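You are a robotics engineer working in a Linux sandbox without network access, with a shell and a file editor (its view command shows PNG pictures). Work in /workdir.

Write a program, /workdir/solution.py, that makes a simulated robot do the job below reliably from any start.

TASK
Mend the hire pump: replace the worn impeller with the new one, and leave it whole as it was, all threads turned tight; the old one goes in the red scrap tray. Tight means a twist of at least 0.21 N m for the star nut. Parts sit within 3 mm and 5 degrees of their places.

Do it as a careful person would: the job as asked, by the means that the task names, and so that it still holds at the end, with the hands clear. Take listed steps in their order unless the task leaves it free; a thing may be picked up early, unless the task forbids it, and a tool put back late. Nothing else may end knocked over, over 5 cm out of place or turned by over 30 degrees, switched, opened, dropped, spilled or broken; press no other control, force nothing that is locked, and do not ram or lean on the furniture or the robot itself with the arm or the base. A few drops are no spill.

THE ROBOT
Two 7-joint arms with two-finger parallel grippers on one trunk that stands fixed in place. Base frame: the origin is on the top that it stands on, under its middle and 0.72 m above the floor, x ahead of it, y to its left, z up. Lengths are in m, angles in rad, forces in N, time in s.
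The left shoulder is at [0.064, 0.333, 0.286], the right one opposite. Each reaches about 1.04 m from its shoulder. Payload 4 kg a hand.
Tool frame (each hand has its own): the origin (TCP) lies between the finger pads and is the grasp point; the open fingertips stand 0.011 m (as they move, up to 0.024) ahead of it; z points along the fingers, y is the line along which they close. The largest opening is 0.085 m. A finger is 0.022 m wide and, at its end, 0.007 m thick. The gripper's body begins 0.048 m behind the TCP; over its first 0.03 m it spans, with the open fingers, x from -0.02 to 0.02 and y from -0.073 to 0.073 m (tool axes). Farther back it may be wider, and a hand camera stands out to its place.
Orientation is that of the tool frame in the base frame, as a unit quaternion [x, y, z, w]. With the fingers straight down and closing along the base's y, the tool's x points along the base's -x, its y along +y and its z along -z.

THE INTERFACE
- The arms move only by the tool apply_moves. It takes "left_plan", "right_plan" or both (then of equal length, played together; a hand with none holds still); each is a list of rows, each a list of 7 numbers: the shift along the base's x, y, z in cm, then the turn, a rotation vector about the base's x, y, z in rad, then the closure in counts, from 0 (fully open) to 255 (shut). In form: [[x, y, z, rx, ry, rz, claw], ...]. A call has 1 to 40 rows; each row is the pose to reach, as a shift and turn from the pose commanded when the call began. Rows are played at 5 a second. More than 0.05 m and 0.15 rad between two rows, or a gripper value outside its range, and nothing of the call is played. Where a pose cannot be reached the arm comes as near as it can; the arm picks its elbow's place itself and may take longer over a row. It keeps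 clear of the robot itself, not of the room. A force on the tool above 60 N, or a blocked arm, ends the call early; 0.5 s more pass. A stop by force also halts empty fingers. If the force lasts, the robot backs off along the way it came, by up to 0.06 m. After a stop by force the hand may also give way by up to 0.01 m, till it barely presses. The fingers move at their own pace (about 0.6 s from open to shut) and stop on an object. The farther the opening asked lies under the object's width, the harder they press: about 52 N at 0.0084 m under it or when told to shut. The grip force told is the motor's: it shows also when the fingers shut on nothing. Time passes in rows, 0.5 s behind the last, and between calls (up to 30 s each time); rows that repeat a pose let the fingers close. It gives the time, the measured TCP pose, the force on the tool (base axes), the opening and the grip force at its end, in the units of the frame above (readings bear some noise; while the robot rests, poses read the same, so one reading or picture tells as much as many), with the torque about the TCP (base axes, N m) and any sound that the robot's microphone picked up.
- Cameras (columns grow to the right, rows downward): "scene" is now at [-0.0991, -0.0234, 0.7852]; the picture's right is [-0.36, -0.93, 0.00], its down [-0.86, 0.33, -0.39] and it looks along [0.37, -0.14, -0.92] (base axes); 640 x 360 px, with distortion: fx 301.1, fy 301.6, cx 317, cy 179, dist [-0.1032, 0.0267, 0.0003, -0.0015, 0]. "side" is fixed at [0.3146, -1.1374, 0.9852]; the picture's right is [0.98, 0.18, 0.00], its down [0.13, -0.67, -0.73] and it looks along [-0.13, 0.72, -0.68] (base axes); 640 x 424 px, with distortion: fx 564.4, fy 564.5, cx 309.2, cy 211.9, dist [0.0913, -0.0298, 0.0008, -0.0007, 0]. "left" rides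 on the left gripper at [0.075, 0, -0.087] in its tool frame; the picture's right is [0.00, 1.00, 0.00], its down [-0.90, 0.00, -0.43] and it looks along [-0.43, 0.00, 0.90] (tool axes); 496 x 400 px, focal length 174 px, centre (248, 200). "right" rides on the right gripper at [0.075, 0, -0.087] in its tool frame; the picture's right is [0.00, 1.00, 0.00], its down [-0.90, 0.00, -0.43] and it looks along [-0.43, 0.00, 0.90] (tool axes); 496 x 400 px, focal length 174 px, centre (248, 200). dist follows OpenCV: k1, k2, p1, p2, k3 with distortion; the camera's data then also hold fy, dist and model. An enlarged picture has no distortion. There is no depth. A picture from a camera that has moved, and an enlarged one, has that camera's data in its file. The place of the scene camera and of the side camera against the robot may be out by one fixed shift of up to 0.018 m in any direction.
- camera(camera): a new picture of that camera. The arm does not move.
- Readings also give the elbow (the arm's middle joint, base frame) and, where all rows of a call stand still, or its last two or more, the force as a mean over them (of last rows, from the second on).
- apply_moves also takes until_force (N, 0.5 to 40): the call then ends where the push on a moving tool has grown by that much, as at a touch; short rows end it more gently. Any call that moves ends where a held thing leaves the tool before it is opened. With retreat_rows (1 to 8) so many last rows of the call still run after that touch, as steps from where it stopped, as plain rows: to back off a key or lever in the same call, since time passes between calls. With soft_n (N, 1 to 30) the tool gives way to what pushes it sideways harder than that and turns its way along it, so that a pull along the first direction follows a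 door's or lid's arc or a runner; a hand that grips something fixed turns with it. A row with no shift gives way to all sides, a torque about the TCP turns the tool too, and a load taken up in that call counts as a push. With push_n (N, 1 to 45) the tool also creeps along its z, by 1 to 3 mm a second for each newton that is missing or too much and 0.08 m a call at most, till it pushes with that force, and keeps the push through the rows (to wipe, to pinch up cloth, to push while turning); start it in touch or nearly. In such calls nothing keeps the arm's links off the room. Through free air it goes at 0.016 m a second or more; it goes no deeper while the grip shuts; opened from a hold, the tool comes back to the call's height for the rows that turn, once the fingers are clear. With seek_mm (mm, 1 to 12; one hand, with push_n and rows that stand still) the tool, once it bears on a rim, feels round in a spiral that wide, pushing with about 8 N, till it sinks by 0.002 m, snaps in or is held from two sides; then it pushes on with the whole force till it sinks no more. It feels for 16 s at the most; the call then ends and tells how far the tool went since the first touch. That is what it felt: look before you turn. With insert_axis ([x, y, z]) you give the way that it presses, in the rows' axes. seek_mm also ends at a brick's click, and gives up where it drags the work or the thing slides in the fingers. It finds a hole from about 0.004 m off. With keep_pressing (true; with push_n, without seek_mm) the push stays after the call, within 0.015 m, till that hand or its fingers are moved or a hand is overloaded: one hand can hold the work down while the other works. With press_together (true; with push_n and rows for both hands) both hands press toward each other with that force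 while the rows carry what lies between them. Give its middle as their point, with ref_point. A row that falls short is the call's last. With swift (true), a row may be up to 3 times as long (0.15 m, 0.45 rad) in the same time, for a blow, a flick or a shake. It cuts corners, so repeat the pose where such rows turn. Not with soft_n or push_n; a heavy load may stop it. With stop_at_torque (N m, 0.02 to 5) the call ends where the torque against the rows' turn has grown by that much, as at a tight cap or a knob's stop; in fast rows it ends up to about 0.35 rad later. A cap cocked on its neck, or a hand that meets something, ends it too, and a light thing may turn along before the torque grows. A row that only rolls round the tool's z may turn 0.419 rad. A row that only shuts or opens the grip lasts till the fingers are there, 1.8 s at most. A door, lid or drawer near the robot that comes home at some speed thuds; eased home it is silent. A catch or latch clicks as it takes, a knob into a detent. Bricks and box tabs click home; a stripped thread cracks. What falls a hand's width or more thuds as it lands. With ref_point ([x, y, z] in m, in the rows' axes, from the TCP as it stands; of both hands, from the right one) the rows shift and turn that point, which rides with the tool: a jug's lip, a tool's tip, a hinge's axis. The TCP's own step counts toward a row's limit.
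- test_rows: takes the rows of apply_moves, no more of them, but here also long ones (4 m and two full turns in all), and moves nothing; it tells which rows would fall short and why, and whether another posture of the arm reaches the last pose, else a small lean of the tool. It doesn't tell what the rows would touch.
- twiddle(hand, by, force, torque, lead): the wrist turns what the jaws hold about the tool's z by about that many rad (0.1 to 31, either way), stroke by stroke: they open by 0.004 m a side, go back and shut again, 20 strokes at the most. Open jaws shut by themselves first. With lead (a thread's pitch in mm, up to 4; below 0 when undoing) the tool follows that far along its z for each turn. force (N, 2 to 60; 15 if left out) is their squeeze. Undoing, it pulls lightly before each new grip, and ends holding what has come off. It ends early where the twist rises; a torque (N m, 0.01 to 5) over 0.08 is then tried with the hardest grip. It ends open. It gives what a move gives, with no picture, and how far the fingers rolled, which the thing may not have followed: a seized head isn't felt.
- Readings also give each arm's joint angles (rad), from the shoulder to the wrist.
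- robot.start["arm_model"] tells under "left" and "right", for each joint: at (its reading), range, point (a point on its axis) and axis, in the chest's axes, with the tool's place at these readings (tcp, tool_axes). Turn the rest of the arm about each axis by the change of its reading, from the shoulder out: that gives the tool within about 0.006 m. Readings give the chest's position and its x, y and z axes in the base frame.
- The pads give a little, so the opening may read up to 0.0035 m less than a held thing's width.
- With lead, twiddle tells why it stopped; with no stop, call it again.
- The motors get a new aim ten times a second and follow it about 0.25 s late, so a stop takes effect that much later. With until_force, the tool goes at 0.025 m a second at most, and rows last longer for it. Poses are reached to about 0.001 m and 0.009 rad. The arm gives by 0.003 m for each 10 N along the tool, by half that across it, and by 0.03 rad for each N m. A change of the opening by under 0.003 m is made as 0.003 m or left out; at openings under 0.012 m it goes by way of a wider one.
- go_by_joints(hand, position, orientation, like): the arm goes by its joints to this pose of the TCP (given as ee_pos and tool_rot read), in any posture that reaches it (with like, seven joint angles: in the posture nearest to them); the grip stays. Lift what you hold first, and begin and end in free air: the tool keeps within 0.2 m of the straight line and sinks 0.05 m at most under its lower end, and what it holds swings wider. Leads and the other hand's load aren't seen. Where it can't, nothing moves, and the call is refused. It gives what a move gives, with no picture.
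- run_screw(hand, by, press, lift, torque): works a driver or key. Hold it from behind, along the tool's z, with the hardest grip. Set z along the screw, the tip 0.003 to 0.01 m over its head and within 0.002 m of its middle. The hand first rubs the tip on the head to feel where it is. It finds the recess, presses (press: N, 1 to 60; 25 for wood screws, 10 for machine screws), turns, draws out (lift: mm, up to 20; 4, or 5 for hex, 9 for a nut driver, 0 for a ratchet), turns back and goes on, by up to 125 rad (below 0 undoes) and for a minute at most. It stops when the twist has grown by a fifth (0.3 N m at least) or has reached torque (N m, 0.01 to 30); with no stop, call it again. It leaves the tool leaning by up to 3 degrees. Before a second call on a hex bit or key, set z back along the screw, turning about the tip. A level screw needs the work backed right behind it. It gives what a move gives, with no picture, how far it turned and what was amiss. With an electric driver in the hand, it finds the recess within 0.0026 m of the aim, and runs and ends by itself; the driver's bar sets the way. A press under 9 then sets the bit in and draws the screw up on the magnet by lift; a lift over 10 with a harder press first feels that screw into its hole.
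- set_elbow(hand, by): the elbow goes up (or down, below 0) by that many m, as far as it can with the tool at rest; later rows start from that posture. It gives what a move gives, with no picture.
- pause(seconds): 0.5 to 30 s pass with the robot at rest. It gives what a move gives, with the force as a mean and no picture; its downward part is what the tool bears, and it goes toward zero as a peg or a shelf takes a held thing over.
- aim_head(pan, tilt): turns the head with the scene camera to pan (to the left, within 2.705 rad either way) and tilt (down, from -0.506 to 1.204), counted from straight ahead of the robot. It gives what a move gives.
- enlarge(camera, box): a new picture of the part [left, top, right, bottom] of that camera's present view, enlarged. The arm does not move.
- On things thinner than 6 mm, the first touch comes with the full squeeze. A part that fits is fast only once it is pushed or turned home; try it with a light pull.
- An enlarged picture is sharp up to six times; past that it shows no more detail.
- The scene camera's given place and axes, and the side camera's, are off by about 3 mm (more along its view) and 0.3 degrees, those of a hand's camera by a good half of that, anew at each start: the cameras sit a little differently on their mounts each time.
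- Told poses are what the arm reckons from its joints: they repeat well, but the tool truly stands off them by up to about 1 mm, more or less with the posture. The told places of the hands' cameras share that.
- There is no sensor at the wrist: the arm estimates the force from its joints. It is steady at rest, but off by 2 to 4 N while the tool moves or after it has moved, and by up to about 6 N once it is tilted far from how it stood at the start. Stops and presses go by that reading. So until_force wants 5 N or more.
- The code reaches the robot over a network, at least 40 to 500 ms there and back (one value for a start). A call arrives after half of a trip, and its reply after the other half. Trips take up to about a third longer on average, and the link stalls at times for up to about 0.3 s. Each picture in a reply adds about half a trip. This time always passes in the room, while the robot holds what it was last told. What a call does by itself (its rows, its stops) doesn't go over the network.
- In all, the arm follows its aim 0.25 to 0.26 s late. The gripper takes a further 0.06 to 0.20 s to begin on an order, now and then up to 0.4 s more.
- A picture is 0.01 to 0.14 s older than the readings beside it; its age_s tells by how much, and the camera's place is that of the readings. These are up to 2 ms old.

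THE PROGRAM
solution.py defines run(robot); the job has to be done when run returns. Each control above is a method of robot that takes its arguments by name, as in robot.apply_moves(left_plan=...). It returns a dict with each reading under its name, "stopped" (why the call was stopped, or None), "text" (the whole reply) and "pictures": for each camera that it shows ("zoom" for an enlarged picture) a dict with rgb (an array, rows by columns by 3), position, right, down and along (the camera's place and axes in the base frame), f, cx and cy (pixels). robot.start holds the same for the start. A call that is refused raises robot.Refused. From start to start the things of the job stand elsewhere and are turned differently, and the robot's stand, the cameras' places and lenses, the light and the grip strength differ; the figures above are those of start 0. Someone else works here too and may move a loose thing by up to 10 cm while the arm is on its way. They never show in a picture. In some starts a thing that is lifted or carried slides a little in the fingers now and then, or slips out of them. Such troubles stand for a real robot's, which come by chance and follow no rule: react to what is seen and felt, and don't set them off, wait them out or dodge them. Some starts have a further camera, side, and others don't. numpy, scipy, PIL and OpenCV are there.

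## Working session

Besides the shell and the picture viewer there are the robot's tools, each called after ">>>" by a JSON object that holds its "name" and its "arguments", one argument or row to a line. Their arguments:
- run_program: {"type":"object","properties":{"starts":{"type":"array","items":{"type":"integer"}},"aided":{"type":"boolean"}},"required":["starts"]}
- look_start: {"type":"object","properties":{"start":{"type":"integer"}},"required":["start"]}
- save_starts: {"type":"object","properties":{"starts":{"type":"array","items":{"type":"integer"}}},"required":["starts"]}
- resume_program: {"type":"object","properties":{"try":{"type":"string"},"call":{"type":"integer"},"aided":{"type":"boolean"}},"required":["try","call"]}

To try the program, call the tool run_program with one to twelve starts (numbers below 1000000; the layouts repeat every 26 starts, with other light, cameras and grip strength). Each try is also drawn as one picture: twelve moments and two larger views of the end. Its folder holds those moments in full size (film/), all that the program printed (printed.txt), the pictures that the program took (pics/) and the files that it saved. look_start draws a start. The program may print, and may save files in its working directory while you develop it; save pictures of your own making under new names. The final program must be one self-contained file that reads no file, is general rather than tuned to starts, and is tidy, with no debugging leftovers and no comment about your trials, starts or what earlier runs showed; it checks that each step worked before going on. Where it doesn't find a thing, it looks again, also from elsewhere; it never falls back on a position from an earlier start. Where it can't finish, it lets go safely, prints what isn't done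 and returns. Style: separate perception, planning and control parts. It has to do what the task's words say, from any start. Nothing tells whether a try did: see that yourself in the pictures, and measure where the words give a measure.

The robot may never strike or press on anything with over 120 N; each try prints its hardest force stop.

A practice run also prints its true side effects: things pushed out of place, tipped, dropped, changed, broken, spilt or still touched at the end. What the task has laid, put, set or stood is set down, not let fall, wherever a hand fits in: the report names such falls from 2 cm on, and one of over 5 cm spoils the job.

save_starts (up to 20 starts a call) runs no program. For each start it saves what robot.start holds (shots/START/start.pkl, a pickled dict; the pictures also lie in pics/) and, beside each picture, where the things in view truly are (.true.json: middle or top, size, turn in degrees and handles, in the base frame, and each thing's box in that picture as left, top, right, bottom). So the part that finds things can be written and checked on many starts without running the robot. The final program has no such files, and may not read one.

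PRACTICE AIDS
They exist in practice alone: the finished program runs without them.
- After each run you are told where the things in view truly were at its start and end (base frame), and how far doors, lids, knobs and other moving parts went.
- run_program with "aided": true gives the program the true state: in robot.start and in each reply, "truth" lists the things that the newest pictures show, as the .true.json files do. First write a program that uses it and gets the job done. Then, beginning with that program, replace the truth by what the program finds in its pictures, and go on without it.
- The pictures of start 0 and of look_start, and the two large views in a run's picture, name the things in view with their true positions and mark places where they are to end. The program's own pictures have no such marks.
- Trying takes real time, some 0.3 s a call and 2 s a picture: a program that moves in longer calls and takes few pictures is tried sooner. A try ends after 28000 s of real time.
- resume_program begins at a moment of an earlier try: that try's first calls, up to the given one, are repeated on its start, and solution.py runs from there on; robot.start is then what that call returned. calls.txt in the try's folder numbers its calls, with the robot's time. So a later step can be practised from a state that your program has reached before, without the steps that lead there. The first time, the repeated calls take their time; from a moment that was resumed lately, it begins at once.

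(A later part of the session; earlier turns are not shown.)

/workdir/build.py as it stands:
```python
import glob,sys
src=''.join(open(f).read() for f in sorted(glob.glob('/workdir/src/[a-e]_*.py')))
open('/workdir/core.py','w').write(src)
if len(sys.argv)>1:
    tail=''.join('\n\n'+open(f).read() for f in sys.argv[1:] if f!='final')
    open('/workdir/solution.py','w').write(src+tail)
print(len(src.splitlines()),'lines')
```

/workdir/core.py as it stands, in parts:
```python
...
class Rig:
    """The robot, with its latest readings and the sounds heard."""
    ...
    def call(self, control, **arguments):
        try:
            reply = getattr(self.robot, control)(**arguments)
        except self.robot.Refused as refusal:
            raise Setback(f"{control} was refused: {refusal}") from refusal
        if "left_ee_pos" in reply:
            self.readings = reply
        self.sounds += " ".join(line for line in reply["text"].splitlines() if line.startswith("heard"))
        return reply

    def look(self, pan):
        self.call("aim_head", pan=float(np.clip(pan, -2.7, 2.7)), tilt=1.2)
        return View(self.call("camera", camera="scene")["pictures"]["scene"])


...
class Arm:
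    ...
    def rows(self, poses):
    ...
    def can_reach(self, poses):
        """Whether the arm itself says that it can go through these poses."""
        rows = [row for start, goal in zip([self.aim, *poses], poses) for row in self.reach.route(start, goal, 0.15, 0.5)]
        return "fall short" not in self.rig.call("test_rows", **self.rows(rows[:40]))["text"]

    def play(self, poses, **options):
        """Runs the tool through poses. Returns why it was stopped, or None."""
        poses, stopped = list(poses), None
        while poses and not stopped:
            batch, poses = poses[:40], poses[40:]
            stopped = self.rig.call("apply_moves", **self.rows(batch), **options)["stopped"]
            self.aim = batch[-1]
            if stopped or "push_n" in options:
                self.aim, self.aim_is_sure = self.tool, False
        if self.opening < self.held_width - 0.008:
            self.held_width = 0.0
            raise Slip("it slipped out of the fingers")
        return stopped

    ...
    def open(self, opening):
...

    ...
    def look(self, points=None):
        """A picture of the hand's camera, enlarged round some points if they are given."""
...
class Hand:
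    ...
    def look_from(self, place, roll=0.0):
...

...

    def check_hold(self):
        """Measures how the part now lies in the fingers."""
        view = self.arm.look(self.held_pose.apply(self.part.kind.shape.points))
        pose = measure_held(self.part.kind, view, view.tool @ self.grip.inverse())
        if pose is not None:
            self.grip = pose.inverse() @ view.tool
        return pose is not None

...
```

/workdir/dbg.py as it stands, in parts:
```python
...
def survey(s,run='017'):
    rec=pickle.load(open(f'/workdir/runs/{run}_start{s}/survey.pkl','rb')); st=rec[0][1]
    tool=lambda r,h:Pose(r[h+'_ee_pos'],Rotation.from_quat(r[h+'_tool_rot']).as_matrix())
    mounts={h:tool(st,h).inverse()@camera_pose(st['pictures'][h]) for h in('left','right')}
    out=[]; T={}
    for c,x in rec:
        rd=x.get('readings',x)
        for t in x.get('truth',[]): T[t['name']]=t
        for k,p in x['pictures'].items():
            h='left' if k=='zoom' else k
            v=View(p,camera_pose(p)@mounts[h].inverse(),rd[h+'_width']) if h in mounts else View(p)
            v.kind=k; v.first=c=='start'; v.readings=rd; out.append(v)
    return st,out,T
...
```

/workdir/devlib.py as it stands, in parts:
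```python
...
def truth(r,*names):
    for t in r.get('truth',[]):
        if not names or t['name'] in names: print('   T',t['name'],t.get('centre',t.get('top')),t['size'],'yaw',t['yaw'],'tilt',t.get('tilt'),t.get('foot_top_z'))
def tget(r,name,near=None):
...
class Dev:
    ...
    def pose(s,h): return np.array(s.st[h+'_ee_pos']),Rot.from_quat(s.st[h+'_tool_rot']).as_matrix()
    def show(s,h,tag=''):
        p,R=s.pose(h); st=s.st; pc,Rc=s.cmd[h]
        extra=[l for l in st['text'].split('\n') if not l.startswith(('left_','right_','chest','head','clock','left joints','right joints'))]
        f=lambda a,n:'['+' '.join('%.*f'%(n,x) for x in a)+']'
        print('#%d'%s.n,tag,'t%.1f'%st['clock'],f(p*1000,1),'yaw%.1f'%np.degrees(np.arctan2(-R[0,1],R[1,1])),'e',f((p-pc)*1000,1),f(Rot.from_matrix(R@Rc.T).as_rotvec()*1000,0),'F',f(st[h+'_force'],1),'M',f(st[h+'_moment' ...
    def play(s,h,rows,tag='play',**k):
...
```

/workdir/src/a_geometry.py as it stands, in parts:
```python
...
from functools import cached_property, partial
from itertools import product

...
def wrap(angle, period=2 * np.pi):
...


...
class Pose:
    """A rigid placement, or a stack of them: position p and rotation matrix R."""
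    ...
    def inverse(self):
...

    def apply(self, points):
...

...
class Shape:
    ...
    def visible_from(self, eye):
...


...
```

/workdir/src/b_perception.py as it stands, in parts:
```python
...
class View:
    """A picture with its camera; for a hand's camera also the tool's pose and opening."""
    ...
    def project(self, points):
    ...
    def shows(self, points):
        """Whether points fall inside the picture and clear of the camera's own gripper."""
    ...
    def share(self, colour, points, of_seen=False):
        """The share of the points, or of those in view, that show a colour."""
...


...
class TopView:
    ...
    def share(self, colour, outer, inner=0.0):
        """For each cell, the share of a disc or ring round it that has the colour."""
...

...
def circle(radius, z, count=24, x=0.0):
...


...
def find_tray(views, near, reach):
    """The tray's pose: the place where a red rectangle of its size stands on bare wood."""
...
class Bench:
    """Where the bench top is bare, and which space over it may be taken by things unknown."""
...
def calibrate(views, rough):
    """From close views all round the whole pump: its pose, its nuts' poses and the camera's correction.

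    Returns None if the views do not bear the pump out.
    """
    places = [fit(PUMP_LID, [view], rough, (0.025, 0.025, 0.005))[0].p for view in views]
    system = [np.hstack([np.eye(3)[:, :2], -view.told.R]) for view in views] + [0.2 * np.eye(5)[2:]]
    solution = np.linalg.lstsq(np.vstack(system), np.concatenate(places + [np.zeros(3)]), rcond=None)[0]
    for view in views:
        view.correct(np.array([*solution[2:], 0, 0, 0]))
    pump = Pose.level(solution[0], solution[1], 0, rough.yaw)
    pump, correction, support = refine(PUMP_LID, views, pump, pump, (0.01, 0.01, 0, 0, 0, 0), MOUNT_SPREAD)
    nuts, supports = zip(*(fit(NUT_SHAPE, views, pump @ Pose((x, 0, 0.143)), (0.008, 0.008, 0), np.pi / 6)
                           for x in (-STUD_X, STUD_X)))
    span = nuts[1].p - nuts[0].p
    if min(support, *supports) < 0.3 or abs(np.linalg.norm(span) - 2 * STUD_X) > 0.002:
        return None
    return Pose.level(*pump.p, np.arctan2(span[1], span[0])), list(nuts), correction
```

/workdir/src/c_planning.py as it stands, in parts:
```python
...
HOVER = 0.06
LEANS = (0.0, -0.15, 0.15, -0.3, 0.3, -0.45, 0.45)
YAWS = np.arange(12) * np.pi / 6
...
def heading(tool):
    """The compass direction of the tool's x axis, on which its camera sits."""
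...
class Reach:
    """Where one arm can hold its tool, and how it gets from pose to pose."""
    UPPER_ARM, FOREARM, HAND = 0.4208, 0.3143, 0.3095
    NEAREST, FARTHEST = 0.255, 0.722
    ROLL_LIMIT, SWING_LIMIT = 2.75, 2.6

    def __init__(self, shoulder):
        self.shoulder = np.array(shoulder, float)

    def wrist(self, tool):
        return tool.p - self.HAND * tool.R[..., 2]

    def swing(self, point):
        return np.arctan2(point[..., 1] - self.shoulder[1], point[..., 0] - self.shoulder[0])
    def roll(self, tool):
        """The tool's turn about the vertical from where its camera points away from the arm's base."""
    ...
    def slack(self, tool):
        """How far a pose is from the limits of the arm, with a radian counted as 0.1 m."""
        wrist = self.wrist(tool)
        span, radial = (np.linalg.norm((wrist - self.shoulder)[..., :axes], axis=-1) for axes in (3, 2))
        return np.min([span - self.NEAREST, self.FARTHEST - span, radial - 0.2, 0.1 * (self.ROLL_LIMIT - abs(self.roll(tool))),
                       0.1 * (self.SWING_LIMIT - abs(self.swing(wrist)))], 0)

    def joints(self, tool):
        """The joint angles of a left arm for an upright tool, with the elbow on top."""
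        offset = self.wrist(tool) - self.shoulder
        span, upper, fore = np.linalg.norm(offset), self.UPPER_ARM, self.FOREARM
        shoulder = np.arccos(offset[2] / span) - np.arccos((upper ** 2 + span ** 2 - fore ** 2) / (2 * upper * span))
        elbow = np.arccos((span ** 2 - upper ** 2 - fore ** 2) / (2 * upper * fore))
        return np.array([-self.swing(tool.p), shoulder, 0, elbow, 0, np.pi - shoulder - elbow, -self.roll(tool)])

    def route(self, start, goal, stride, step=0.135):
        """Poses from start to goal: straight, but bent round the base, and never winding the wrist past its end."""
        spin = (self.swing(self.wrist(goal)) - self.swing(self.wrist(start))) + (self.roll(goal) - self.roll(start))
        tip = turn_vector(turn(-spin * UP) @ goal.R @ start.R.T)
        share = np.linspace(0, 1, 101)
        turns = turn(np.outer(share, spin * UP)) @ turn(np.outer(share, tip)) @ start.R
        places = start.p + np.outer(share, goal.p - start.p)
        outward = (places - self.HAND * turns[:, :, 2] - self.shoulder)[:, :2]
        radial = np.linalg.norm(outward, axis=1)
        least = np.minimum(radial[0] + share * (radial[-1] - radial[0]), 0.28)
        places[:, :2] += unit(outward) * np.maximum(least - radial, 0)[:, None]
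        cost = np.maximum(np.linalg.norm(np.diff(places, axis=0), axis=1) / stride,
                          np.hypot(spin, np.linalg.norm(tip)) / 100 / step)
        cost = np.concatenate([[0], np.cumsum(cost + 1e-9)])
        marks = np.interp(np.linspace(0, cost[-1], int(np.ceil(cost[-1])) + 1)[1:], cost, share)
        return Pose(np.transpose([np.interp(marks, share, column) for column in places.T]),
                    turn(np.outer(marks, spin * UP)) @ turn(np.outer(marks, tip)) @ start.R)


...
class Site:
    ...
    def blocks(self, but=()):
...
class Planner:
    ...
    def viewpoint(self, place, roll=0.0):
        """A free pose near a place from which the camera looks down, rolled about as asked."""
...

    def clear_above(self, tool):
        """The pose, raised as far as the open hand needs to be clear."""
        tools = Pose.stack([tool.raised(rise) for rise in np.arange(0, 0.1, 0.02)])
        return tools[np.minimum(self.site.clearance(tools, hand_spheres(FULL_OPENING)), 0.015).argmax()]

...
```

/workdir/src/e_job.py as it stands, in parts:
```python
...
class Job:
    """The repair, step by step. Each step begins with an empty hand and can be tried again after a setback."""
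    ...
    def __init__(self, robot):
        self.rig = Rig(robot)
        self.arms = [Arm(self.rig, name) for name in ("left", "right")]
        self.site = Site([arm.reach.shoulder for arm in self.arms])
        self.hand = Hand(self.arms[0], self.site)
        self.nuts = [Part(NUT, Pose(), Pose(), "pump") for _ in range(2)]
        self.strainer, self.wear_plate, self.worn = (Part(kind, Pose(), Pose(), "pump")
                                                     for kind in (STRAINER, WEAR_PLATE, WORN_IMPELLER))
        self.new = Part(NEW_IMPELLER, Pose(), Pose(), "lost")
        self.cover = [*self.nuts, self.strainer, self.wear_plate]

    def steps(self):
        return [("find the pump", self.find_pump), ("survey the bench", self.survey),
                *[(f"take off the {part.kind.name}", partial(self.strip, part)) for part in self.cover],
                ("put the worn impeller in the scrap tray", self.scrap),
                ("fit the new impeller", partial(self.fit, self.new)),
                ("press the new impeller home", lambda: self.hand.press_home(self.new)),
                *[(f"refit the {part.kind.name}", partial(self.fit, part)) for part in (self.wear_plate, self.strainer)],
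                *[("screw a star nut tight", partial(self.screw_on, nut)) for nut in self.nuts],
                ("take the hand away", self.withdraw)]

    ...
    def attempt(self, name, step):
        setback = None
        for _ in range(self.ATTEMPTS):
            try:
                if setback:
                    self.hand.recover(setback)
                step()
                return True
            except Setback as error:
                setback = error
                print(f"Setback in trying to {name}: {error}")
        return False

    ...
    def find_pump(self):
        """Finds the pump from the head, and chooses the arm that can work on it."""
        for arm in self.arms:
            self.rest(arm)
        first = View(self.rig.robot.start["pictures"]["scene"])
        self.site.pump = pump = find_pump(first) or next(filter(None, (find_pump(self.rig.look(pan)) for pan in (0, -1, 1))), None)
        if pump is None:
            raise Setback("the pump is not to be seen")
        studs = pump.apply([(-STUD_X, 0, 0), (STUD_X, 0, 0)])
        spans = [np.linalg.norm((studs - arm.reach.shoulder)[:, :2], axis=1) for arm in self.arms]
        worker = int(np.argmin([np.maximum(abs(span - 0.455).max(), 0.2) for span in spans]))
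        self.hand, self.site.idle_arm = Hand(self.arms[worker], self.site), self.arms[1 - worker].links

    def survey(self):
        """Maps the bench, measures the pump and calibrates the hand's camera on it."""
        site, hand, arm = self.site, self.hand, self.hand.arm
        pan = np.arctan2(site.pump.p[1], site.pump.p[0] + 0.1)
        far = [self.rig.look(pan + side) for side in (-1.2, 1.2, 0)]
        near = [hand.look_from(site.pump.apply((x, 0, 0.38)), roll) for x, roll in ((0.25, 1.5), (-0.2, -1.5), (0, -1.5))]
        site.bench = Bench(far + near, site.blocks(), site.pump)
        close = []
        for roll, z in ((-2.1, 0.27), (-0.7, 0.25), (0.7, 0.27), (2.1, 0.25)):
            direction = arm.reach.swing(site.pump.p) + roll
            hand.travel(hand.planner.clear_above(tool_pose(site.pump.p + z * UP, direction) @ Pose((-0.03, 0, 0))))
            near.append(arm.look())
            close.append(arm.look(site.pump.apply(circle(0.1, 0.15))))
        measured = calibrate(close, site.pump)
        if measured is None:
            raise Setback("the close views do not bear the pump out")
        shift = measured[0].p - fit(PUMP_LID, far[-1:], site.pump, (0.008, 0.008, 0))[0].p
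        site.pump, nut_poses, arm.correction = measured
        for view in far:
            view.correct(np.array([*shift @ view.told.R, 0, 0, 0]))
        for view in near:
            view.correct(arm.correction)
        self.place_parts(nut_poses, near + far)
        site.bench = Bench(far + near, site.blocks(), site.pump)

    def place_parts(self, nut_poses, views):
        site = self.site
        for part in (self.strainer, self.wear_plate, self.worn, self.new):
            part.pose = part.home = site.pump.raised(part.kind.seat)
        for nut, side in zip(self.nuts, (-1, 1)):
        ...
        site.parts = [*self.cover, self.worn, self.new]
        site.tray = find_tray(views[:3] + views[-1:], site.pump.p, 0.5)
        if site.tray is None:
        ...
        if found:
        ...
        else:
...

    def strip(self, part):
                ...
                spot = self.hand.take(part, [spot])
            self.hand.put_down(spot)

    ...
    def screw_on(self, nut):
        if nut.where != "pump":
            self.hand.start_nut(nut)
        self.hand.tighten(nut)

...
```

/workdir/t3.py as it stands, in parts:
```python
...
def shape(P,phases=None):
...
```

```bash
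cd /workdir && python3 - <<'E'
f='/workdir/src/c_planning.py'; s=open(f).read()
s=s.replace("    ROLL_LIMIT, SWING_LIMIT = 2.75, 2.6\n","    ROLL_LIMIT, SWING_OUT, SWING_IN = 2.75, 2.6, 1.65\n")
s=s.replace('''        return np.min([span - self.NEAREST, self.FARTHEST - span, radial - 0.2, 0.1 * (self.ROLL_LIMIT - abs(self.roll(tool))),
                       0.1 * (self.SWING_LIMIT - abs(self.swing(wrist)))], 0)
''','''        outward = self.swing(wrist) * np.sign(self.shoulder[1])
        return np.min([span - self.NEAREST, self.FARTHEST - span, radial - 0.2, 0.1 * (self.ROLL_LIMIT - abs(self.roll(tool))),
                       0.1 * (self.SWING_OUT - outward), 0.3 * (self.SWING_IN + outward)], 0)
''')
a=s.index('    def joints(self, tool):'); b=s.index('    def route(')
s=s[:a]+s[b:]
s=s.replace("    UPPER_ARM, FOREARM, HAND = 0.4208, 0.3143, 0.3095\n    NEAREST, FARTHEST = 0.255, 0.722\n","    HAND, NEAREST, FARTHEST = 0.3095, 0.255, 0.722\n")
s=s.replace("LEANS = (0.0, -0.15, 0.15, -0.3, 0.3, -0.45, 0.45)","LEANS = (0.0, -0.1, 0.1, -0.2, 0.2, -0.3, 0.3, -0.45, 0.45, 0.6)")
s=s.replace('''"""How far a pose is from the limits of the arm, with a radian counted as 0.1 m."""''','''"""How far a pose is from the arm's limits, in m; angles count by a lever."""''')
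open(f,'w').write(s)
f='/workdir/src/e_job.py'; s=open(f).read()
s=s.replace('''        near = [hand.look_from(site.pump.apply((x, 0, 0.38)), roll) for x, roll in ((0.25, 1.5), (-0.2, -1.5), (0, -1.5))]
        site.bench = Bench(far + near, site.blocks(), site.pump)
''','''        others = [idle.look() for idle in self.arms if idle is not arm] + self.first_views
        near = [hand.look_from(place, 1.5 * (-1) ** index) for index, place in enumerate(hand.planner.tour())]
        site.bench = Bench(far + near + others, site.blocks(), site.pump)
''')
s=s.replace("        site.bench = Bench(far + near, site.blocks(), site.pump)\n","        site.bench = Bench(far + near + others, site.blocks(), site.pump)\n")
s=s.replace("        for view in far:\n","        for view in far + self.first_views[:1]:\n")
s=s.replace('''        self.cover = [*self.nuts, self.strainer, self.wear_plate]
''','''        self.cover = [*self.nuts, self.strainer, self.wear_plate]
        self.first_views = [View(robot.start["pictures"][name]) for name in ("scene", "left", "right")]
''')
s=s.replace('''        first = View(self.rig.robot.start["pictures"]["scene"])
        self.site.pump = pump = find_pump(first) or next(filter(None, (find_pump(self.rig.look(pan)) for pan in (0, -1, 1))), None)
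''','''        views = chain(self.first_views[:1], map(self.rig.look, (0, -1, 1)))
        self.site.pump = pump = next(filter(None, map(find_pump, views)), None)
''')
s=s.replace("        self.place_parts(nut_poses, near + far)\n","        self.place_parts(far[-1:] + near)\n")
s=s.replace("site.pump, nut_poses, arm.correction = measured","site.pump, arm.correction = measured")
s=s.replace("def place_parts(self, nut_poses, views):","def place_parts(self, views):")
s=s.replace("find_tray(views[:3] + views[-1:], site.pump.p, 0.5)","find_tray(views, site.pump.p, 0.5)")
open(f,'w').write(s)
f='/workdir/src/a_geometry.py'; s=open(f).read()
s=s.replace("from itertools import product","from itertools import chain, product")
open(f,'w').write(s)
f='/workdir/src/b_perception.py'; s=open(f).read()
s=s.replace("its pose, its nuts' poses and the camera's correction.","its pose and the camera's correction.").replace("np.arctan2(span[1], span[0])), list(nuts), correction","np.arctan2(span[1], span[0])), correction")
open(f,'w').write(s)
f='/workdir/src/c_planning.py'; s=open(f).read()
s=s.replace('''    def clear_above(self, tool):''','''    def tour(self):
        """Places high over the bench, round the pump, that the hand can get to or near."""
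        reach, places = self.reach, []
        for place in self.site.pump.apply(np.vstack([circle(0.27, 0.37, 8), (0, 0, 0.37)])):
            nearest = self.viewpoint(place).p
            if all(np.linalg.norm(nearest - other) > 0.12 for other in places):
                places.append(nearest)
        return sorted(places, key=lambda place: -reach.swing(place) * np.sign(reach.shoulder[1]))

    def clear_above(self, tool):''')
open(f,'w').write(s)
E
cat > src/x_dev.py <<'E'
import pickle, time, traceback
_LOG=[None]; _S={'n':0,'T':{},'t0':time.time(),'job':None,'k':0,'ims':[]}
def log(*a):
    if _LOG[0] is None: _LOG[0]=open('log.txt','w')
    print(*a,file=_LOG[0],flush=True)
def _f(a,n=1): return '['+' '.join('%.*f'%(n,x) for x in a)+']'
def _ps(p): return 'None' if p is None else '(%.1f %.1f %.1f y%.1f t%.1f)'%(*(p.p*1000),np.degrees(p.yaw),np.degrees(p.tilt))
_call=Rig.call
def _logged(self,c,**k):
    _S['n']+=1
    r=_call(self,c,**k)
    opt={a:b for a,b in k.items() if not a.endswith('_plan')}
    if 'left_ee_pos' in r and c!='aim_head':
        h=k.get('hand') or ('right' if 'right_plan' in k else 'left'); rows=k.get(h+'_plan',[[0]*7])
        T=Pose(r[h+'_ee_pos'],Rotation.from_quat(r[h+'_tool_rot']).as_matrix())
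        extra=[l[:150] for l in r['text'].split('\n') if not l.startswith(('left_','right_','chest','head','clock','left joints','right joints','stopped'))]
        log('#%d'%_S['n'],h[0],'t%.0f'%r['clock'],c if c!='apply_moves' else '%dr'%len(rows),_f(np.array(rows[-1][:3])*10),'%.2f'%rows[-1][5],rows[-1][6],opt or '','->',_f(T.p*1000),'h%.1f'%np.degrees(wrap(heading(T))),'l%.1f'%np.degrees(np.arccos(min(1,-T.R[2,2]))),'F',_f(r[h+'_force']),'M',_f(r[h+'_moment'],2),'w%.1f'%(r[h+'_width']*1000),'q',_f(r[h+'_joint angles']),(r['stopped'] or '').replace('stopped in ','')[:75],extra or '')
    else: log('#%d'%_S['n'],c,r['text'][:200] if c=='test_rows' else k.get('box',''))
    if r.get('pictures') and 'truth' in r:
        _S['truth']=r['truth']
        for t in r['truth']:
            if t['name'] in('scrap',): continue
            key=(t['name'],tuple(t.get('centre',t.get('top'))),t['yaw'],t.get('tilt'))
            if key not in _S['T']: _S['T'][key]=1; log('      T',*key,t.get('foot_top_z'))
    return r
Rig.call=_logged
def _overlay(view,shape,pose,text):
    k=2; im=cv2.resize(view.rgb,None,fx=k,fy=k,interpolation=cv2.INTER_CUBIC)
    keep=shape.visible_from(pose.inverse().apply(view.camera.p))&view.shows(pose.apply(shape.points))
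    for u in view.project(pose.apply(shape.points[keep])): cv2.circle(im,tuple(int(x) for x in np.rint(((u+0.5)*k-0.5)*16)),18,(0,255,0),-1,cv2.LINE_AA,4)
    im=cv2.resize(im,(496,400),interpolation=cv2.INTER_AREA); cv2.putText(im,text,(4,16),0,0.5,(255,0,255),1)
    cv2.imwrite('fit_%03d_%d.jpg'%(_S['n'],_S['k']),im[:,:,::-1]); _S['k']+=1
_fit=fit
def fit(*a,**k):
    r=_fit(*a,**k); _S['fit']=r; return r
_measure=measure; _REC=[]
def _slim(v):
    v=copy(v); v.__dict__.pop('hues',None); v.__dict__.pop('tone',None); return {k:((x.p,x.R) if isinstance(x,Pose) else x) for k,x in v.__dict__.items()}
def measure(kind,views,guess,*a,**k):
    r=_measure(kind,views,guess,*a,**k); pose,sup=_S['fit']
    col=max(v.share(kind.colour,pose.apply(np.vstack([circle(s*kind.disc[0],kind.disc[1]) for s in(.55,.8)])),of_seen=True) for v in views)
    if views[0].focal[0]>180 and views[0].distortion is None or not guess.p.any():
        text='%s %s d%s sup %.2f col %.2f %s'%('held' if not guess.p.any() else 'seen',kind.name,_ps(Pose(pose.p-guess.p,pose.R@guess.R.T)),sup,col,'ok' if r else 'FAIL')
        log('      M',text); _overlay(views[0],kind.shape,pose,text.replace(kind.name,''))
        pickle.dump((kind.name,_slim(views[0]),(guess.p,guess.R),a,k,_S.get('truth')),open('m_%03d.pkl'%_S['n'],'wb'))
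    else: log('      L',kind.name,_ps(pose),'sup %.2f col %.2f'%(sup,col),'ok' if r else '')
    return r
def _trace(cls,name,after=None):
    fn=getattr(cls,name)
    def w(self,*a,**k):
        log('  >',name,*[x.kind.name if isinstance(x,Part) else _ps(x) if isinstance(x,Pose) else x if isinstance(x,(str,float,Exception)) else '' for x in a])
        r=fn(self,*a,**k)
        if after: log('  <',name,after(self,r,*a))
        return r
    setattr(cls,name,w)
for n in('take','put_down','insert','press_home','unscrew','start_nut','tighten','recover','release'): _trace(Hand,n)
_trace(Hand,'check_hold',lambda s,r:_ps(s.held_pose)); _trace(Hand,'sight',lambda s,r,p,*a:_ps(p.pose)); _trace(Hand,'find',lambda s,r,p:_ps(p.pose)); _trace(Hand,'settle',lambda s,r,t:'%.1f'%(r*1000))
_trace(Job,'survey',lambda s,r:(_ps(s.site.pump),_f(s.hand.arm.correction*1000),_ps(s.site.tray),_ps(s.new.pose)))
_attempt=Job.attempt
def _att(self,name,step):
    log('=====',name,'real %.0f'%(time.time()-_S['t0'])); _S['marks']=_S.get('marks',[])+[_S['n']]
    r=_attempt(self,name,step)
    if name.startswith('survey') and r:
        b=self.site.bench; pickle.dump(dict(bench=b.__dict__,pump=(self.site.pump.p,self.site.pump.R),tray=(self.site.tray.p,self.site.tray.R),new=self.new.pose.p,idle=[(x.start,x.end,x.radius) for x in self.site.idle_arm],arm=self.hand.arm.name,corr=self.hand.arm.correction),open('site.pkl','wb'))
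    return r and name!=STOP_AFTER
Job.attempt=_att
_print=print
def print(*a,**k):
    if 'file' in k: return _print(*a,**k)
    log('!!!!!',*a); _print('#%d'%_S['n'],' '.join(map(str,a)).replace('Setback in trying to ','')[:130])
STOP_AFTER=None
def run(robot):
    job=Job(robot)
    try: job.run()
    except Exception: log(traceback.format_exc()); _print(traceback.format_exc()[-500:])
    _print('clock %.0f real %.0f'%(job.rig.readings['clock'],time.time()-_S['t0']))
E
python3 build.py src/x_dev.py && python3 -c "import solution"
```

```text
1522 lines
```

>>> {"name": "run_program", "arguments": {
  "starts": [3,0,9],
  "aided": true
}}

```text
start 3: the program ran to its end; ended at 396 s after 193 calls; force stops 0; side effects: wj wear plate is still touched; picture: runs/018_start3/film.png
truly, at the start (base frame, m): wear plate middle [0.382, 0.028, 0.146], turned 135.0 degrees; strainer middle [0.382, 0.028, 0.163], turned 135.0 degrees; new impeller middle [0.204, 0.199, 0.018], turned 94.0 degrees; star nut middle [0.437, -0.027, 0.155], turned 135.0 degrees; star nut middle [0.327, 0.083, 0.155], turned 135.0 degrees; scrap top [0.566, -0.141, 0.004], turned 135.0 degrees; leaflet middle [0.261, -0.219, 0.133], turned 139.0 degrees; red scrap tray middle [0.566, -0.141, 0.015], turned 135.0 degrees
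truly, at the end (base frame, m): wear plate middle [0.381, 0.029, 0.332], turned 135.0 degrees; strainer middle [0.169, 0.069, 0.024], turned -60.0 degrees; new impeller middle [0.204, 0.199, 0.018], turned 94.0 degrees; star nut middle [0.32, 0.22, 0.012], turned 68.0 degrees; star nut middle [0.41, -0.151, 0.012], turned 113.0 degrees; worn impeller middle [0.382, 0.028, 0.132], turned 135.0 degrees; scrap top [0.566, -0.141, 0.004], turned 135.0 degrees; leaflet middle [0.261, -0.219, 0.133], turned 139.0 degrees; electric cross screwdriver middle [-0.011, -0.874, 0.159], turned -45.0 degrees; red scrap tray middle [0.566, -0.141, 0.015], turned 135.0 degrees; way bar (green end pushed in: it drives in; red: o middle [-0.015, -0.877, 0.108], slid to 0.005 (shut -0.005, open 0.005)
truly, parts that move: way bar (green end pushed in: it drives in; red: o slides from -5 (shut) to 5 (open) mm: 5 at the start, 5 to 5 on the way, 5 at the end
#188 take off the wear plate: there is no free way for the hand
#189 take off the wear plate: there is no free way for the hand
#190 take off the wear plate: there is no free way for the hand
#191 take off the wear plate: there is no free way for the hand
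#192 take off the wear plate: there is no free way for the hand
#193 The hand could not be cleared: there is no free way for the hand
#193 Not done: take off the wear plate; put the worn impeller in the scrap tray; fit the new impeller; press the new impeller home; ref
clock 396 real 420

start 0: the program ran to its end; ended at 60 s after 51 calls; force stops 0; side effects: none; picture: runs/018_start0/film.png
truly, at the start (base frame, m): wear plate middle [0.19, -0.2, 0.146], turned 90.0 degrees; strainer middle [0.19, -0.2, 0.163], turned 90.0 degrees; new impeller middle [0.144, 0.054, 0.018], turned 106.0 degrees; star nut middle [0.19, -0.278, 0.155], turned 90.0 degrees; star nut middle [0.19, -0.122, 0.155], turned 90.0 degrees; scrap top [0.2, -0.45, 0.004], turned 90.0 degrees; red scrap tray middle [0.2, -0.45, 0.015], turned 90.0 degrees
truly, at the end (base frame, m): wear plate middle [0.19, -0.2, 0.146], turned 90.0 degrees; strainer middle [0.19, -0.2, 0.163], turned 90.0 degrees; new impeller middle [0.144, 0.054, 0.018], turned 106.0 degrees; star nut middle [0.19, -0.278, 0.155], turned 90.0 degrees; star nut middle [0.19, -0.122, 0.155], turned 90.0 degrees; scrap top [0.2, -0.45, 0.004], turned 90.0 degrees; red scrap tray middle [0.2, -0.45, 0.015], turned 90.0 degrees
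#11 survey the bench: there is no place to look from
#20 survey the bench: there is no place to look from
#29 survey the bench: there is no place to look from
#38 survey the bench: there is no place to look from
#47 survey the bench: there is no place to look from
#51 Not done: survey the bench; take off the star nut; take off the star nut; take off the strainer; take off the wear plate; put the 
clock 60 real 45

start 9: the program ran to its end; ended at 2964 s after 2754 calls; force stops 0; side effects: none; picture: runs/018_start9/film.png
truly, at the start (base frame, m): wear plate middle [0.11, -0.1, 0.146], turned -90.0 degrees; strainer middle [0.11, -0.1, 0.163], turned -90.0 degrees; new impeller middle [0.257, -0.352, 0.018], turned -111.0 degrees; star nut middle [0.11, -0.022, 0.155], turned -90.0 degrees; star nut middle [0.11, -0.178, 0.155], turned -90.0 degrees; scrap top [0.1, 0.15, 0.004], turned -90.0 degrees; leaflet middle [0.462, -0.217, 0.133], turned -85.0 degrees
truly, at the end (base frame, m): wear plate middle [0.11, -0.101, 0.146], turned -90.0 degrees; strainer middle [0.109, -0.101, 0.163], turned -90.0 degrees; new impeller middle [0.11, -0.1, 0.132], turned -141.0 degrees; star nut middle [0.257, -0.124, 0.012], turned 111.0 degrees; star nut middle [0.11, -0.178, 0.155], turned -99.0 degrees; worn impeller middle [0.098, 0.133, 0.022], turned -60.0 degrees; scrap top [0.1, 0.15, 0.004], turned -90.0 degrees; red scrap tray middle [0.1, 0.15, 0.015], turned -90.0 degrees
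#1101 screw a star nut tight: the nut does not get tight
#2688 screw a star nut tight: the nut does not get tight
#2736 screw a star nut tight: the fingers did not close on it
#2741 screw a star nut tight: the star nut is out of reach
#2744 screw a star nut tight: the star nut is out of reach
#2747 screw a star nut tight: the star nut is out of reach
#2750 screw a star nut tight: the star nut is out of reach
#2754 Not done: screw a star nut tight; take the hand away
clock 2964 real 3627
```

```bash
cd /workdir && sed -n 1,100p runs/018_start3/log.txt | cut -c1-215
```

```text
===== find the pump real 0
#1 l t1 1r [0.0 0.0 0.0] 0.00 0  -> [336.2 169.1 435.5] h-179.9 l0.0 F [-0.3 0.2 -0.2] M [-0.04 -0.03 -0.03] w85.3 q [0.4 0.0 -0.1 1.4 0.0 1.7 2.6]  
#2 l t8 34r [-208.3 463.4 0.3] 4.49 0  -> [127.6 632.7 436.0] h77.7 l0.1 F [-0.3 -0.2 -0.1] M [-0.02 -0.04 0.07] w85.3 q [-0.6 -0.0 0.7 1.5 0.0 1.7 -0.0]  
#3 r t9 1r [0.0 0.0 15.0] 0.00 0  -> [420.3 -186.7 399.9] h179.9 l0.2 F [1.4 1.6 0.4] M [-0.13 0.18 -0.13] w85.3 q [-0.3 0.3 -0.9 1.3 0.2 1.6 2.6]  
#4 r t16 34r [-292.5 -445.9 35.9] -4.49 0  -> [127.2 -632.8 435.8] h-77.7 l0.2 F [-0.1 1.6 0.3] M [-0.14 0.09 -0.06] w85.3 q [-1.2 -0.0 0.1 1.5 -0.0 1.7 0.0]  
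===== survey the bench real 10
  > survey
#5 aim_head 
#6 camera 
      T wear plate (0.382, 0.028, 0.146) 135.0 0 [0.134, 0.157]
      T strainer (0.382, 0.028, 0.163) 135.0 0 [0.139, 0.187]
      T new impeller (0.204, 0.199, 0.018) 94.0 0 [0.0, 0.036]
      T star nut (0.437, -0.027, 0.155) 135.0 0 [0.143, 0.167]
      T star nut (0.327, 0.083, 0.155) 135.0 0 [0.143, 0.167]
      T electric cross screwdriver (-0.011, -0.874, 0.159) -45.0 0 [0.092, 0.226]
#7 aim_head 
#8 camera 
#9 aim_head 
#10 camera 
#11 camera 
#12 l t26 10r [252.2 -328.5 -65.9] 0.22 0  -> [380.1 305.4 369.9] h90.0 l0.1 F [-0.9 -0.5 -1.8] M [0.08 -0.27 -0.02] w85.3 q [-0.1 0.0 -0.2 1.6 0.0 1.5 -1.6]  
#13 camera 
#14 l t33 24r [191.2 -78.8 0.0] -3.14 0  -> [571.6 225.2 370.0] h-89.8 l0.2 F [-2.0 -1.3 -0.5] M [0.22 -0.34 0.00] w85.3 q [-0.1 0.6 -0.6 0.9 0.3 1.7 1.2]  
#15 camera 
#16 l t37 20r [9.7 -120.5 0.0] 2.62 0  -> [580.9 104.5 370.0] h59.9 l0.1 F [-0.6 -0.7 0.7] M [0.12 -0.08 0.00] w85.3 q [0.4 0.7 -0.0 0.7 0.0 1.8 -1.5]  
#17 camera 
      T red scrap tray (0.566, -0.141, 0.015) 135.0 0 [0.0, 0.03]
#18 l t43 24r [-321.6 119.3 0.0] -3.14 0  -> [259.4 224.8 369.8] h-120.1 l0.3 F [-0.7 -1.1 -0.1] M [0.21 -0.04 -0.06] w85.3 q [0.0 -0.2 -0.3 1.8 -0.1 1.5 1.8]  
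#19 camera 
#20 l t48 24r [243.3 -240.6 0.1] 3.14 0  -> [502.4 -16.5 370.5] h60.3 l0.3 F [-2.4 -0.7 0.8] M [0.27 -0.35 -0.09] w85.3 q [0.6 0.7 -0.2 0.7 0.1 1.8 -1.8]  
#21 camera 
      T leaflet (0.261, -0.219, 0.133) 139.0 0 [0.0, 0.265]
#22 l t54 24r [-121.6 50.3 -0.1] -3.14 0  -> [381.1 34.8 370.2] h-120.2 l0.2 F [-0.4 -0.3 -0.9] M [0.10 -0.11 -0.06] w85.3 q [0.1 0.4 -1.0 1.3 0.4 1.6 1.0]  
#23 camera 
#24 l t58 20r [-69.0 -200.2 -0.1] 2.62 0  -> [311.4 -165.9 368.9] h30.1 l0.2 F [-0.5 -0.8 -1.3] M [0.26 -0.10 -0.04] w85.3 q [1.0 0.6 -0.3 0.8 0.2 1.7 -1.7]  
#25 camera 
#26 l t65 28r [-121.0 8.3 0.3] -3.67 0  -> [190.6 -157.5 370.3] h179.8 l0.3 F [-1.6 -1.1 -2.4] M [0.16 -0.24 -0.02] w85.3 q [0.8 0.7 -1.1 1.0 0.6 1.8 1.4]  
#27 camera 
#28 l t70 24r [-79.7 190.6 -0.1] 3.14 0  -> [111.7 32.8 370.4] h0.1 l0.4 F [-0.1 -0.9 0.2] M [0.21 0.03 0.02] w85.3 q [0.7 -0.0 -0.6 1.7 -0.0 1.5 -1.4]  
#29 camera 
#30 l t76 22r [298.5 9.8 -100.1] -2.85 0  -> [410.2 42.7 270.1] h-163.1 l0.2 F [0.8 -0.2 -0.3] M [-0.06 0.19 0.03] w85.3 q [0.2 0.5 -0.7 1.5 0.3 1.3 1.9]  
#31 camera 
#32 enlarge [110, 30, 385, 252]
#33 l t79 11r [-32.6 21.0 -20.0] 1.40 0  -> [377.0 63.3 250.8] h-82.9 l0.3 F [-1.6 -0.9 -0.9] M [0.17 -0.31 -0.08] w85.3 q [0.4 0.3 -0.4 1.7 0.2 1.2 0.6]  
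#34 camera 
#35 enlarge [101, 23, 394, 260]
#36 l t82 11r [-26.1 -28.3 19.8] 1.40 0  -> [350.8 35.7 270.3] h-2.5 l0.1 F [-1.2 0.2 -0.4] M [-0.07 -0.15 -0.09] w85.3 q [0.7 0.3 -0.2 1.6 0.1 1.2 -0.8]  
#37 camera 
#38 enlarge [110, 30, 385, 252]
#39 l t85 11r [23.6 -30.8 -20.1] 1.40 0  -> [374.9 4.6 249.8] h77.7 l0.1 F [0.1 -1.2 -0.6] M [0.20 0.09 -0.04] w85.3 q [0.9 0.4 0.1 1.6 -0.0 1.2 -2.1]  
#40 camera 
#41 enlarge [99, 22, 395, 261]
      L new impeller (201.2 198.6 0.0 y0.0 t0.0) sup 0.77 col 1.00 ok
      L new impeller (-99.2 457.9 0.0 y0.0 t0.0) sup 0.17 col 1.00 
      L new impeller (314.6 376.8 0.0 y0.0 t0.0) sup 0.18 col 1.00 
      L new impeller (704.9 -10.6 0.0 y0.0 t0.0) sup 0.18 col 1.00 
  < survey ('(381.3 28.9 0.0 y135.0 t0.0)', '[-0.1 -1.6 -0.2 -1.3 -0.5 -0.3]', '(565.3 -139.1 0.0 y135.0 t0.0)', '(201.2 198.6 0.0 y0.0 t0.0)')
===== take off the star nut real 64
  > unscrew star nut
#42 test_rows every row is in reach
#43 l t98 34r [61.8 -30.9 2.1] -4.51 123  -> [436.6 -26.2 251.6] h179.1 l0.3 F [-0.7 0.2 0.0] M [-0.01 -0.07 -0.07] w44.3 q [0.3 0.7 -0.9 1.3 0.5 1.4 2.0]  
#44 l t99 1r [-0.0 -0.0 -19.9] -0.00 123  -> [436.9 -25.9 231.8] h179.3 l0.2 F [0.5 -1.8 1.8] M [0.28 0.10 -0.04] w44.3 q [0.3 0.7 -0.9 1.3 0.6 1.3 2.0]  
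#45 l t100 1r [-0.1 -0.1 -34.9] -0.00 123  -> [435.8 -27.1 197.5] h178.9 l0.2 F [-2.2 -0.6 -1.0] M [0.14 -0.28 -0.16] w44.3 q [0.3 0.8 -0.9 1.4 0.6 1.3 1.9]  
#46 l t101 6r [0.0 0.0 -25.2] 0.00 123 {'until_force': 10} -> [436.3 -26.4 171.8] h178.9 l0.2 F [0.5 -1.0 0.7] M [0.22 0.07 0.06] w44.3 q [0.3 0.8 -0.9 1.4 0.6 1.2 1.9]  
#47 l t103 1r [0.0 0.0 0.0] 0.00 255  -> [436.5 -26.0 171.7] h178.9 l0.3 F [0.0 0.9 1.0] M [0.12 0.07 0.11] w28.8 q [0.3 0.8 -0.9 1.4 0.6 1.2 1.9]  
#48 l t108 13r [0.0 0.0 0.8] 4.80 255  -> [437.4 -25.4 172.7] h94.1 l0.2 F [-0.5 2.7 0.9] M [0.37 -0.17 -0.04] w28.8 q [1.4 0.9 1.3 1.5 -0.9 1.4 -1.7]  
#49 l t109 1r [0.0 0.0 0.0] 0.00 123  -> [437.3 -25.7 172.8] h94.5 l0.0 F [0.0 -1.0 -0.2] M [0.22 -0.01 -0.02] w44.0 q [1.4 0.9 1.3 1.5 -0.9 1.4 -1.7]  
#50 l t114 13r [0.0 0.0 0.0] -4.80 123  -> [436.6 -26.4 172.4] h178.9 l0.2 F [-0.1 -0.3 0.2] M [0.05 0.04 -0.02] w44.0 q [0.2 1.0 -1.3 1.4 1.0 1.5 1.7]  
#51 l t115 1r [0.2 0.3 0.0] 0.00 123  -> [436.4 -26.4 172.5] h179.1 l0.3 F [-0.1 -0.3 0.2] M [0.05 0.02 -0.01] w44.0 q [0.2 1.0 -1.3 1.4 1.0 1.5 1.7]  
#52 l t116 1r [0.0 0.0 0.0] 0.00 255  -> [436.4 -26.0 172.6] h179.1 l0.4 F [-0.9 0.6 0.7] M [0.15 -0.12 -0.01] w29.5 q [0.2 1.0 -1.3 1.4 1.0 1.5 1.7]  
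#53 l t120 12r [0.0 0.0 0.8] 4.80 255  -> [437.2 -25.6 174.0] h94.5 l0.3 F [-0.4 2.9 -2.4] M [0.33 -0.22 -0.09] w29.5 q [1.4 0.9 1.3 1.5 -0.9 1.4 -1.7]  
#54 l t122 1r [0.0 0.0 0.0] 0.00 123  -> [437.2 -25.7 174.2] h94.5 l0.3 F [-2.4 -1.2 -0.9] M [0.29 -0.43 -0.06] w44.3 q [1.4 0.9 1.3 1.5 -0.9 1.4 -1.7]  
#55 l t126 13r [0.0 0.0 0.0] -4.80 123  -> [437.2 -26.3 173.7] h178.9 l0.1 F [-0.6 -1.1 -2.1] M [0.15 -0.05 -0.05] w44.3 q [0.2 1.0 -1.3 1.4 0.9 1.4 1.7]  
#56 l t127 1r [0.0 0.0 0.1] 0.00 123  -> [436.8 -26.6 173.4] h179.0 l0.3 F [-0.4 0.2 -1.5] M [-0.05 0.01 -0.04] w44.3 q [0.2 1.0 -1.3 1.4 0.9 1.4 1.7]  
#57 l t128 1r [0.0 0.0 0.0] 0.00 255  -> [436.8 -26.2 173.5] h179.0 l0.3 F [-0.8 0.4 -1.2] M [0.02 -0.07 -0.05] w29.5 q [0.2 1.0 -1.3 1.4 0.9 1.4 1.7]  
#58 l t133 12r [0.0 0.0 0.8] 4.80 255  -> [437.3 -25.8 174.9] h94.3 l0.3 F [3.3 -1.6 0.0] M [0.43 0.11 -0.17] w29.5 q [1.4 0.9 1.3 1.5 -0.9 1.4 -1.7]  
#59 l t134 1r [0.0 0.0 0.0] 0.00 123  -> [437.3 -25.8 174.9] h94.6 l0.3 F [0.0 -2.4 0.3] M [0.36 0.00 -0.16] w44.3 q [1.4 0.9 1.3 1.5 -0.9 1.4 -1.7]  
#60 l t139 12r [0.0 0.0 0.0] -4.80 123  -> [436.5 -26.2 174.1] h178.9 l0.0 F [-0.3 0.2 -0.3] M [0.01 -0.06 -0.09] w44.3 q [0.2 1.0 -1.3 1.4 1.0 1.5 1.7]  
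#61 l t140 1r [-0.1 0.1 0.0] 0.00 123  -> [436.3 -26.3 174.2] h179.0 l0.1 F [-0.2 0.3 -0.3] M [0.00 -0.04 -0.09] w44.3 q [0.2 1.0 -1.3 1.4 1.0 1.5 1.7]  
#62 l t141 1r [0.0 0.0 0.0] 0.00 255  -> [436.3 -26.1 174.3] h179.0 l0.1 F [-0.7 0.8 0.1] M [0.12 -0.09 -0.09] w30.1 q [0.2 1.0 -1.3 1.4 1.0 1.5 1.7]  
#63 l t146 13r [0.0 0.0 0.8] 4.80 255  -> [437.1 -25.3 175.4] h94.5 l0.0 F [0.2 3.4 -0.6] M [-0.04 -0.11 -0.12] w30.1 q [1.4 0.9 1.2 1.5 -0.8 1.4 -1.8]  
#64 l t148 7r [0.0 0.0 6.0] 0.00 255 {'until_force': 8} -> [437.1 -25.4 175.4] h94.6 l0.3 F [-1.1 0.4 -0.8] M [0.20 -0.08 -0.06] w30.1 q [1.4 0.9 1.2 1.5 -0.8 1.4 -1.8] row 7 (left hand): the force on the tool chang
#65 l t148 1r [0.0 0.0 -0.4] 0.00 255  -> [437.1 -25.4 175.4] h94.1 l0.2 F [-0.2 1.7 -0.3] M [0.24 -0.16 -0.05] w30.1 q [1.4 0.9 1.2 1.5 -0.8 1.4 -1.8]  
#66 l t149 1r [0.0 0.0 0.0] 0.00 123  -> [436.4 -26.5 175.6] h94.1 l0.1 F [0.0 -0.6 -1.3] M [0.24 0.02 -0.01] w45.0 q [1.4 0.9 1.2 1.5 -0.8 1.4 -1.8]  
#67 l t154 13r [0.0 0.0 0.0] -4.80 123  -> [436.8 -26.1 175.2] h179.1 l0.4 F [-0.6 1.1 1.1] M [-0.18 -0.08 -0.01] w44.3 q [0.2 0.9 -1.2 1.4 0.8 1.3 1.8]  
#68 l t154 1r [0.1 0.0 0.0] 0.00 123  -> [436.4 -26.3 174.9] h179.3 l0.3 F [-0.4 1.4 1.5] M [-0.18 -0.05 0.01] w44.3 q [0.2 0.9 -1.2 1.4 0.8 1.3 1.8]  
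#69 l t156 1r [0.0 0.0 0.0] 0.00 255  -> [436.5 -26.0 175.3] h179.2 l0.3 F [-0.1 1.5 1.8] M [-0.15 0.08 0.07] w29.5 q [0.2 0.9 -1.2 1.4 0.8 1.3 1.8]  
#70 l t160 12r [0.0 0.0 0.8] 4.80 255  -> [437.0 -25.4 176.5] h94.5 l0.1 F [-1.3 3.4 0.4] M [0.23 -0.20 -0.18] w29.5 q [1.4 0.9 1.3 1.5 -0.9 1.4 -1.7]  
#71 l t162 7r [0.0 0.0 6.0] 0.00 255 {'until_force': 8} -> [437.0 -25.4 176.5] h94.8 l0.1 F [-0.6 1.2 1.0] M [0.14 0.00 -0.09] w29.5 q [1.4 0.9 1.3 1.5 -0.9 1.4 -1.7] row 7 (left hand): the force on the tool changed
#72 l t163 1r [0.0 0.0 -0.7] 0.00 255  -> [437.0 -25.4 176.5] h94.1 l0.1 F [1.3 2.2 0.7] M [0.15 0.01 -0.10] w29.5 q [1.4 0.9 1.3 1.5 -0.9 1.4 -1.7]  
#73 l t164 1r [0.0 0.0 0.0] 0.00 123  -> [436.8 -26.1 176.0] h94.1 l0.1 F [0.0 0.8 -0.2] M [-0.04 -0.09 -0.03] w44.3 q [1.4 0.9 1.3 1.5 -0.9 1.4 -1.7]  
#74 l t168 12r [0.0 0.0 0.0] -4.80 123  -> [437.0 -25.8 175.7] h179.3 l0.3 F [-1.7 0.8 -0.4] M [-0.07 -0.23 -0.12] w44.3 q [0.2 1.0 -1.3 1.4 0.9 1.4 1.7]  
#75 l t169 1r [0.0 0.0 0.0] -0.00 123  -> [436.7 -26.0 176.2] h178.9 l0.3 F [-1.5 1.3 0.6] M [-0.16 -0.21 -0.09] w44.3 q [0.2 1.0 -1.3 1.4 0.9 1.4 1.7]  
#76 l t170 1r [0.0 0.0 0.0] 0.00 255  -> [436.7 -25.7 175.9] h179.0 l0.2 F [-1.0 1.8 0.8] M [-0.07 -0.13 -0.10] w29.1 q [0.2 1.0 -1.3 1.4 0.9 1.4 1.7]  
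#77 l t174 13r [0.0 0.0 0.8] 4.80 255  -> [437.1 -25.7 177.3] h94.5 l0.1 F [0.2 0.5 -0.4] M [0.09 -0.29 -0.10] w29.1 q [1.4 0.9 1.3 1.5 -0.9 1.4 -1.7]  
#78 l t176 7r [0.0 0.0 6.0] 0.00 255 {'until_force': 8} -> [437.1 -25.7 177.3] h94.5 l0.2 F [-1.2 0.3 -0.3] M [0.05 -0.31 -0.09] w29.1 q [1.4 0.9 1.3 1.5 -0.9 1.4 -1.7] row 7 (left hand): the force on the tool chang
#79 l t177 1r [0.0 0.0 -0.6] 0.00 255  -> [437.1 -25.7 177.3] h94.5 l0.2 F [-1.6 -0.1 -0.3] M [0.04 -0.30 -0.08] w29.1 q [1.4 0.9 1.3 1.5 -0.9 1.4 -1.7]  
#80 l t178 1r [0.0 0.0 0.0] 0.00 123  -> [436.8 -26.0 176.9] h93.9 l0.2 F [-1.3 -1.0 0.1] M [0.18 -0.17 -0.13] w44.0 q [1.4 0.9 1.3 1.5 -0.9 1.4 -1.7]  
#81 l t182 12r [0.0 0.0 0.0] -4.80 123  -> [437.4 -26.1 176.9] h179.2 l0.2 F [0.4 -0.3 -1.3] M [0.11 -0.02 -0.05] w44.0 q [0.1 1.0 -1.4 1.4 1.0 1.5 1.7]  
#82 l t183 1r [-0.1 -0.1 -0.1] -0.00 123  -> [436.5 -25.9 177.0] h179.2 l0.2 F [-1.6 -1.4 -0.3] M [0.26 -0.24 0.03] w44.0 q [0.2 1.0 -1.4 1.4 1.0 1.5 1.7]  
```

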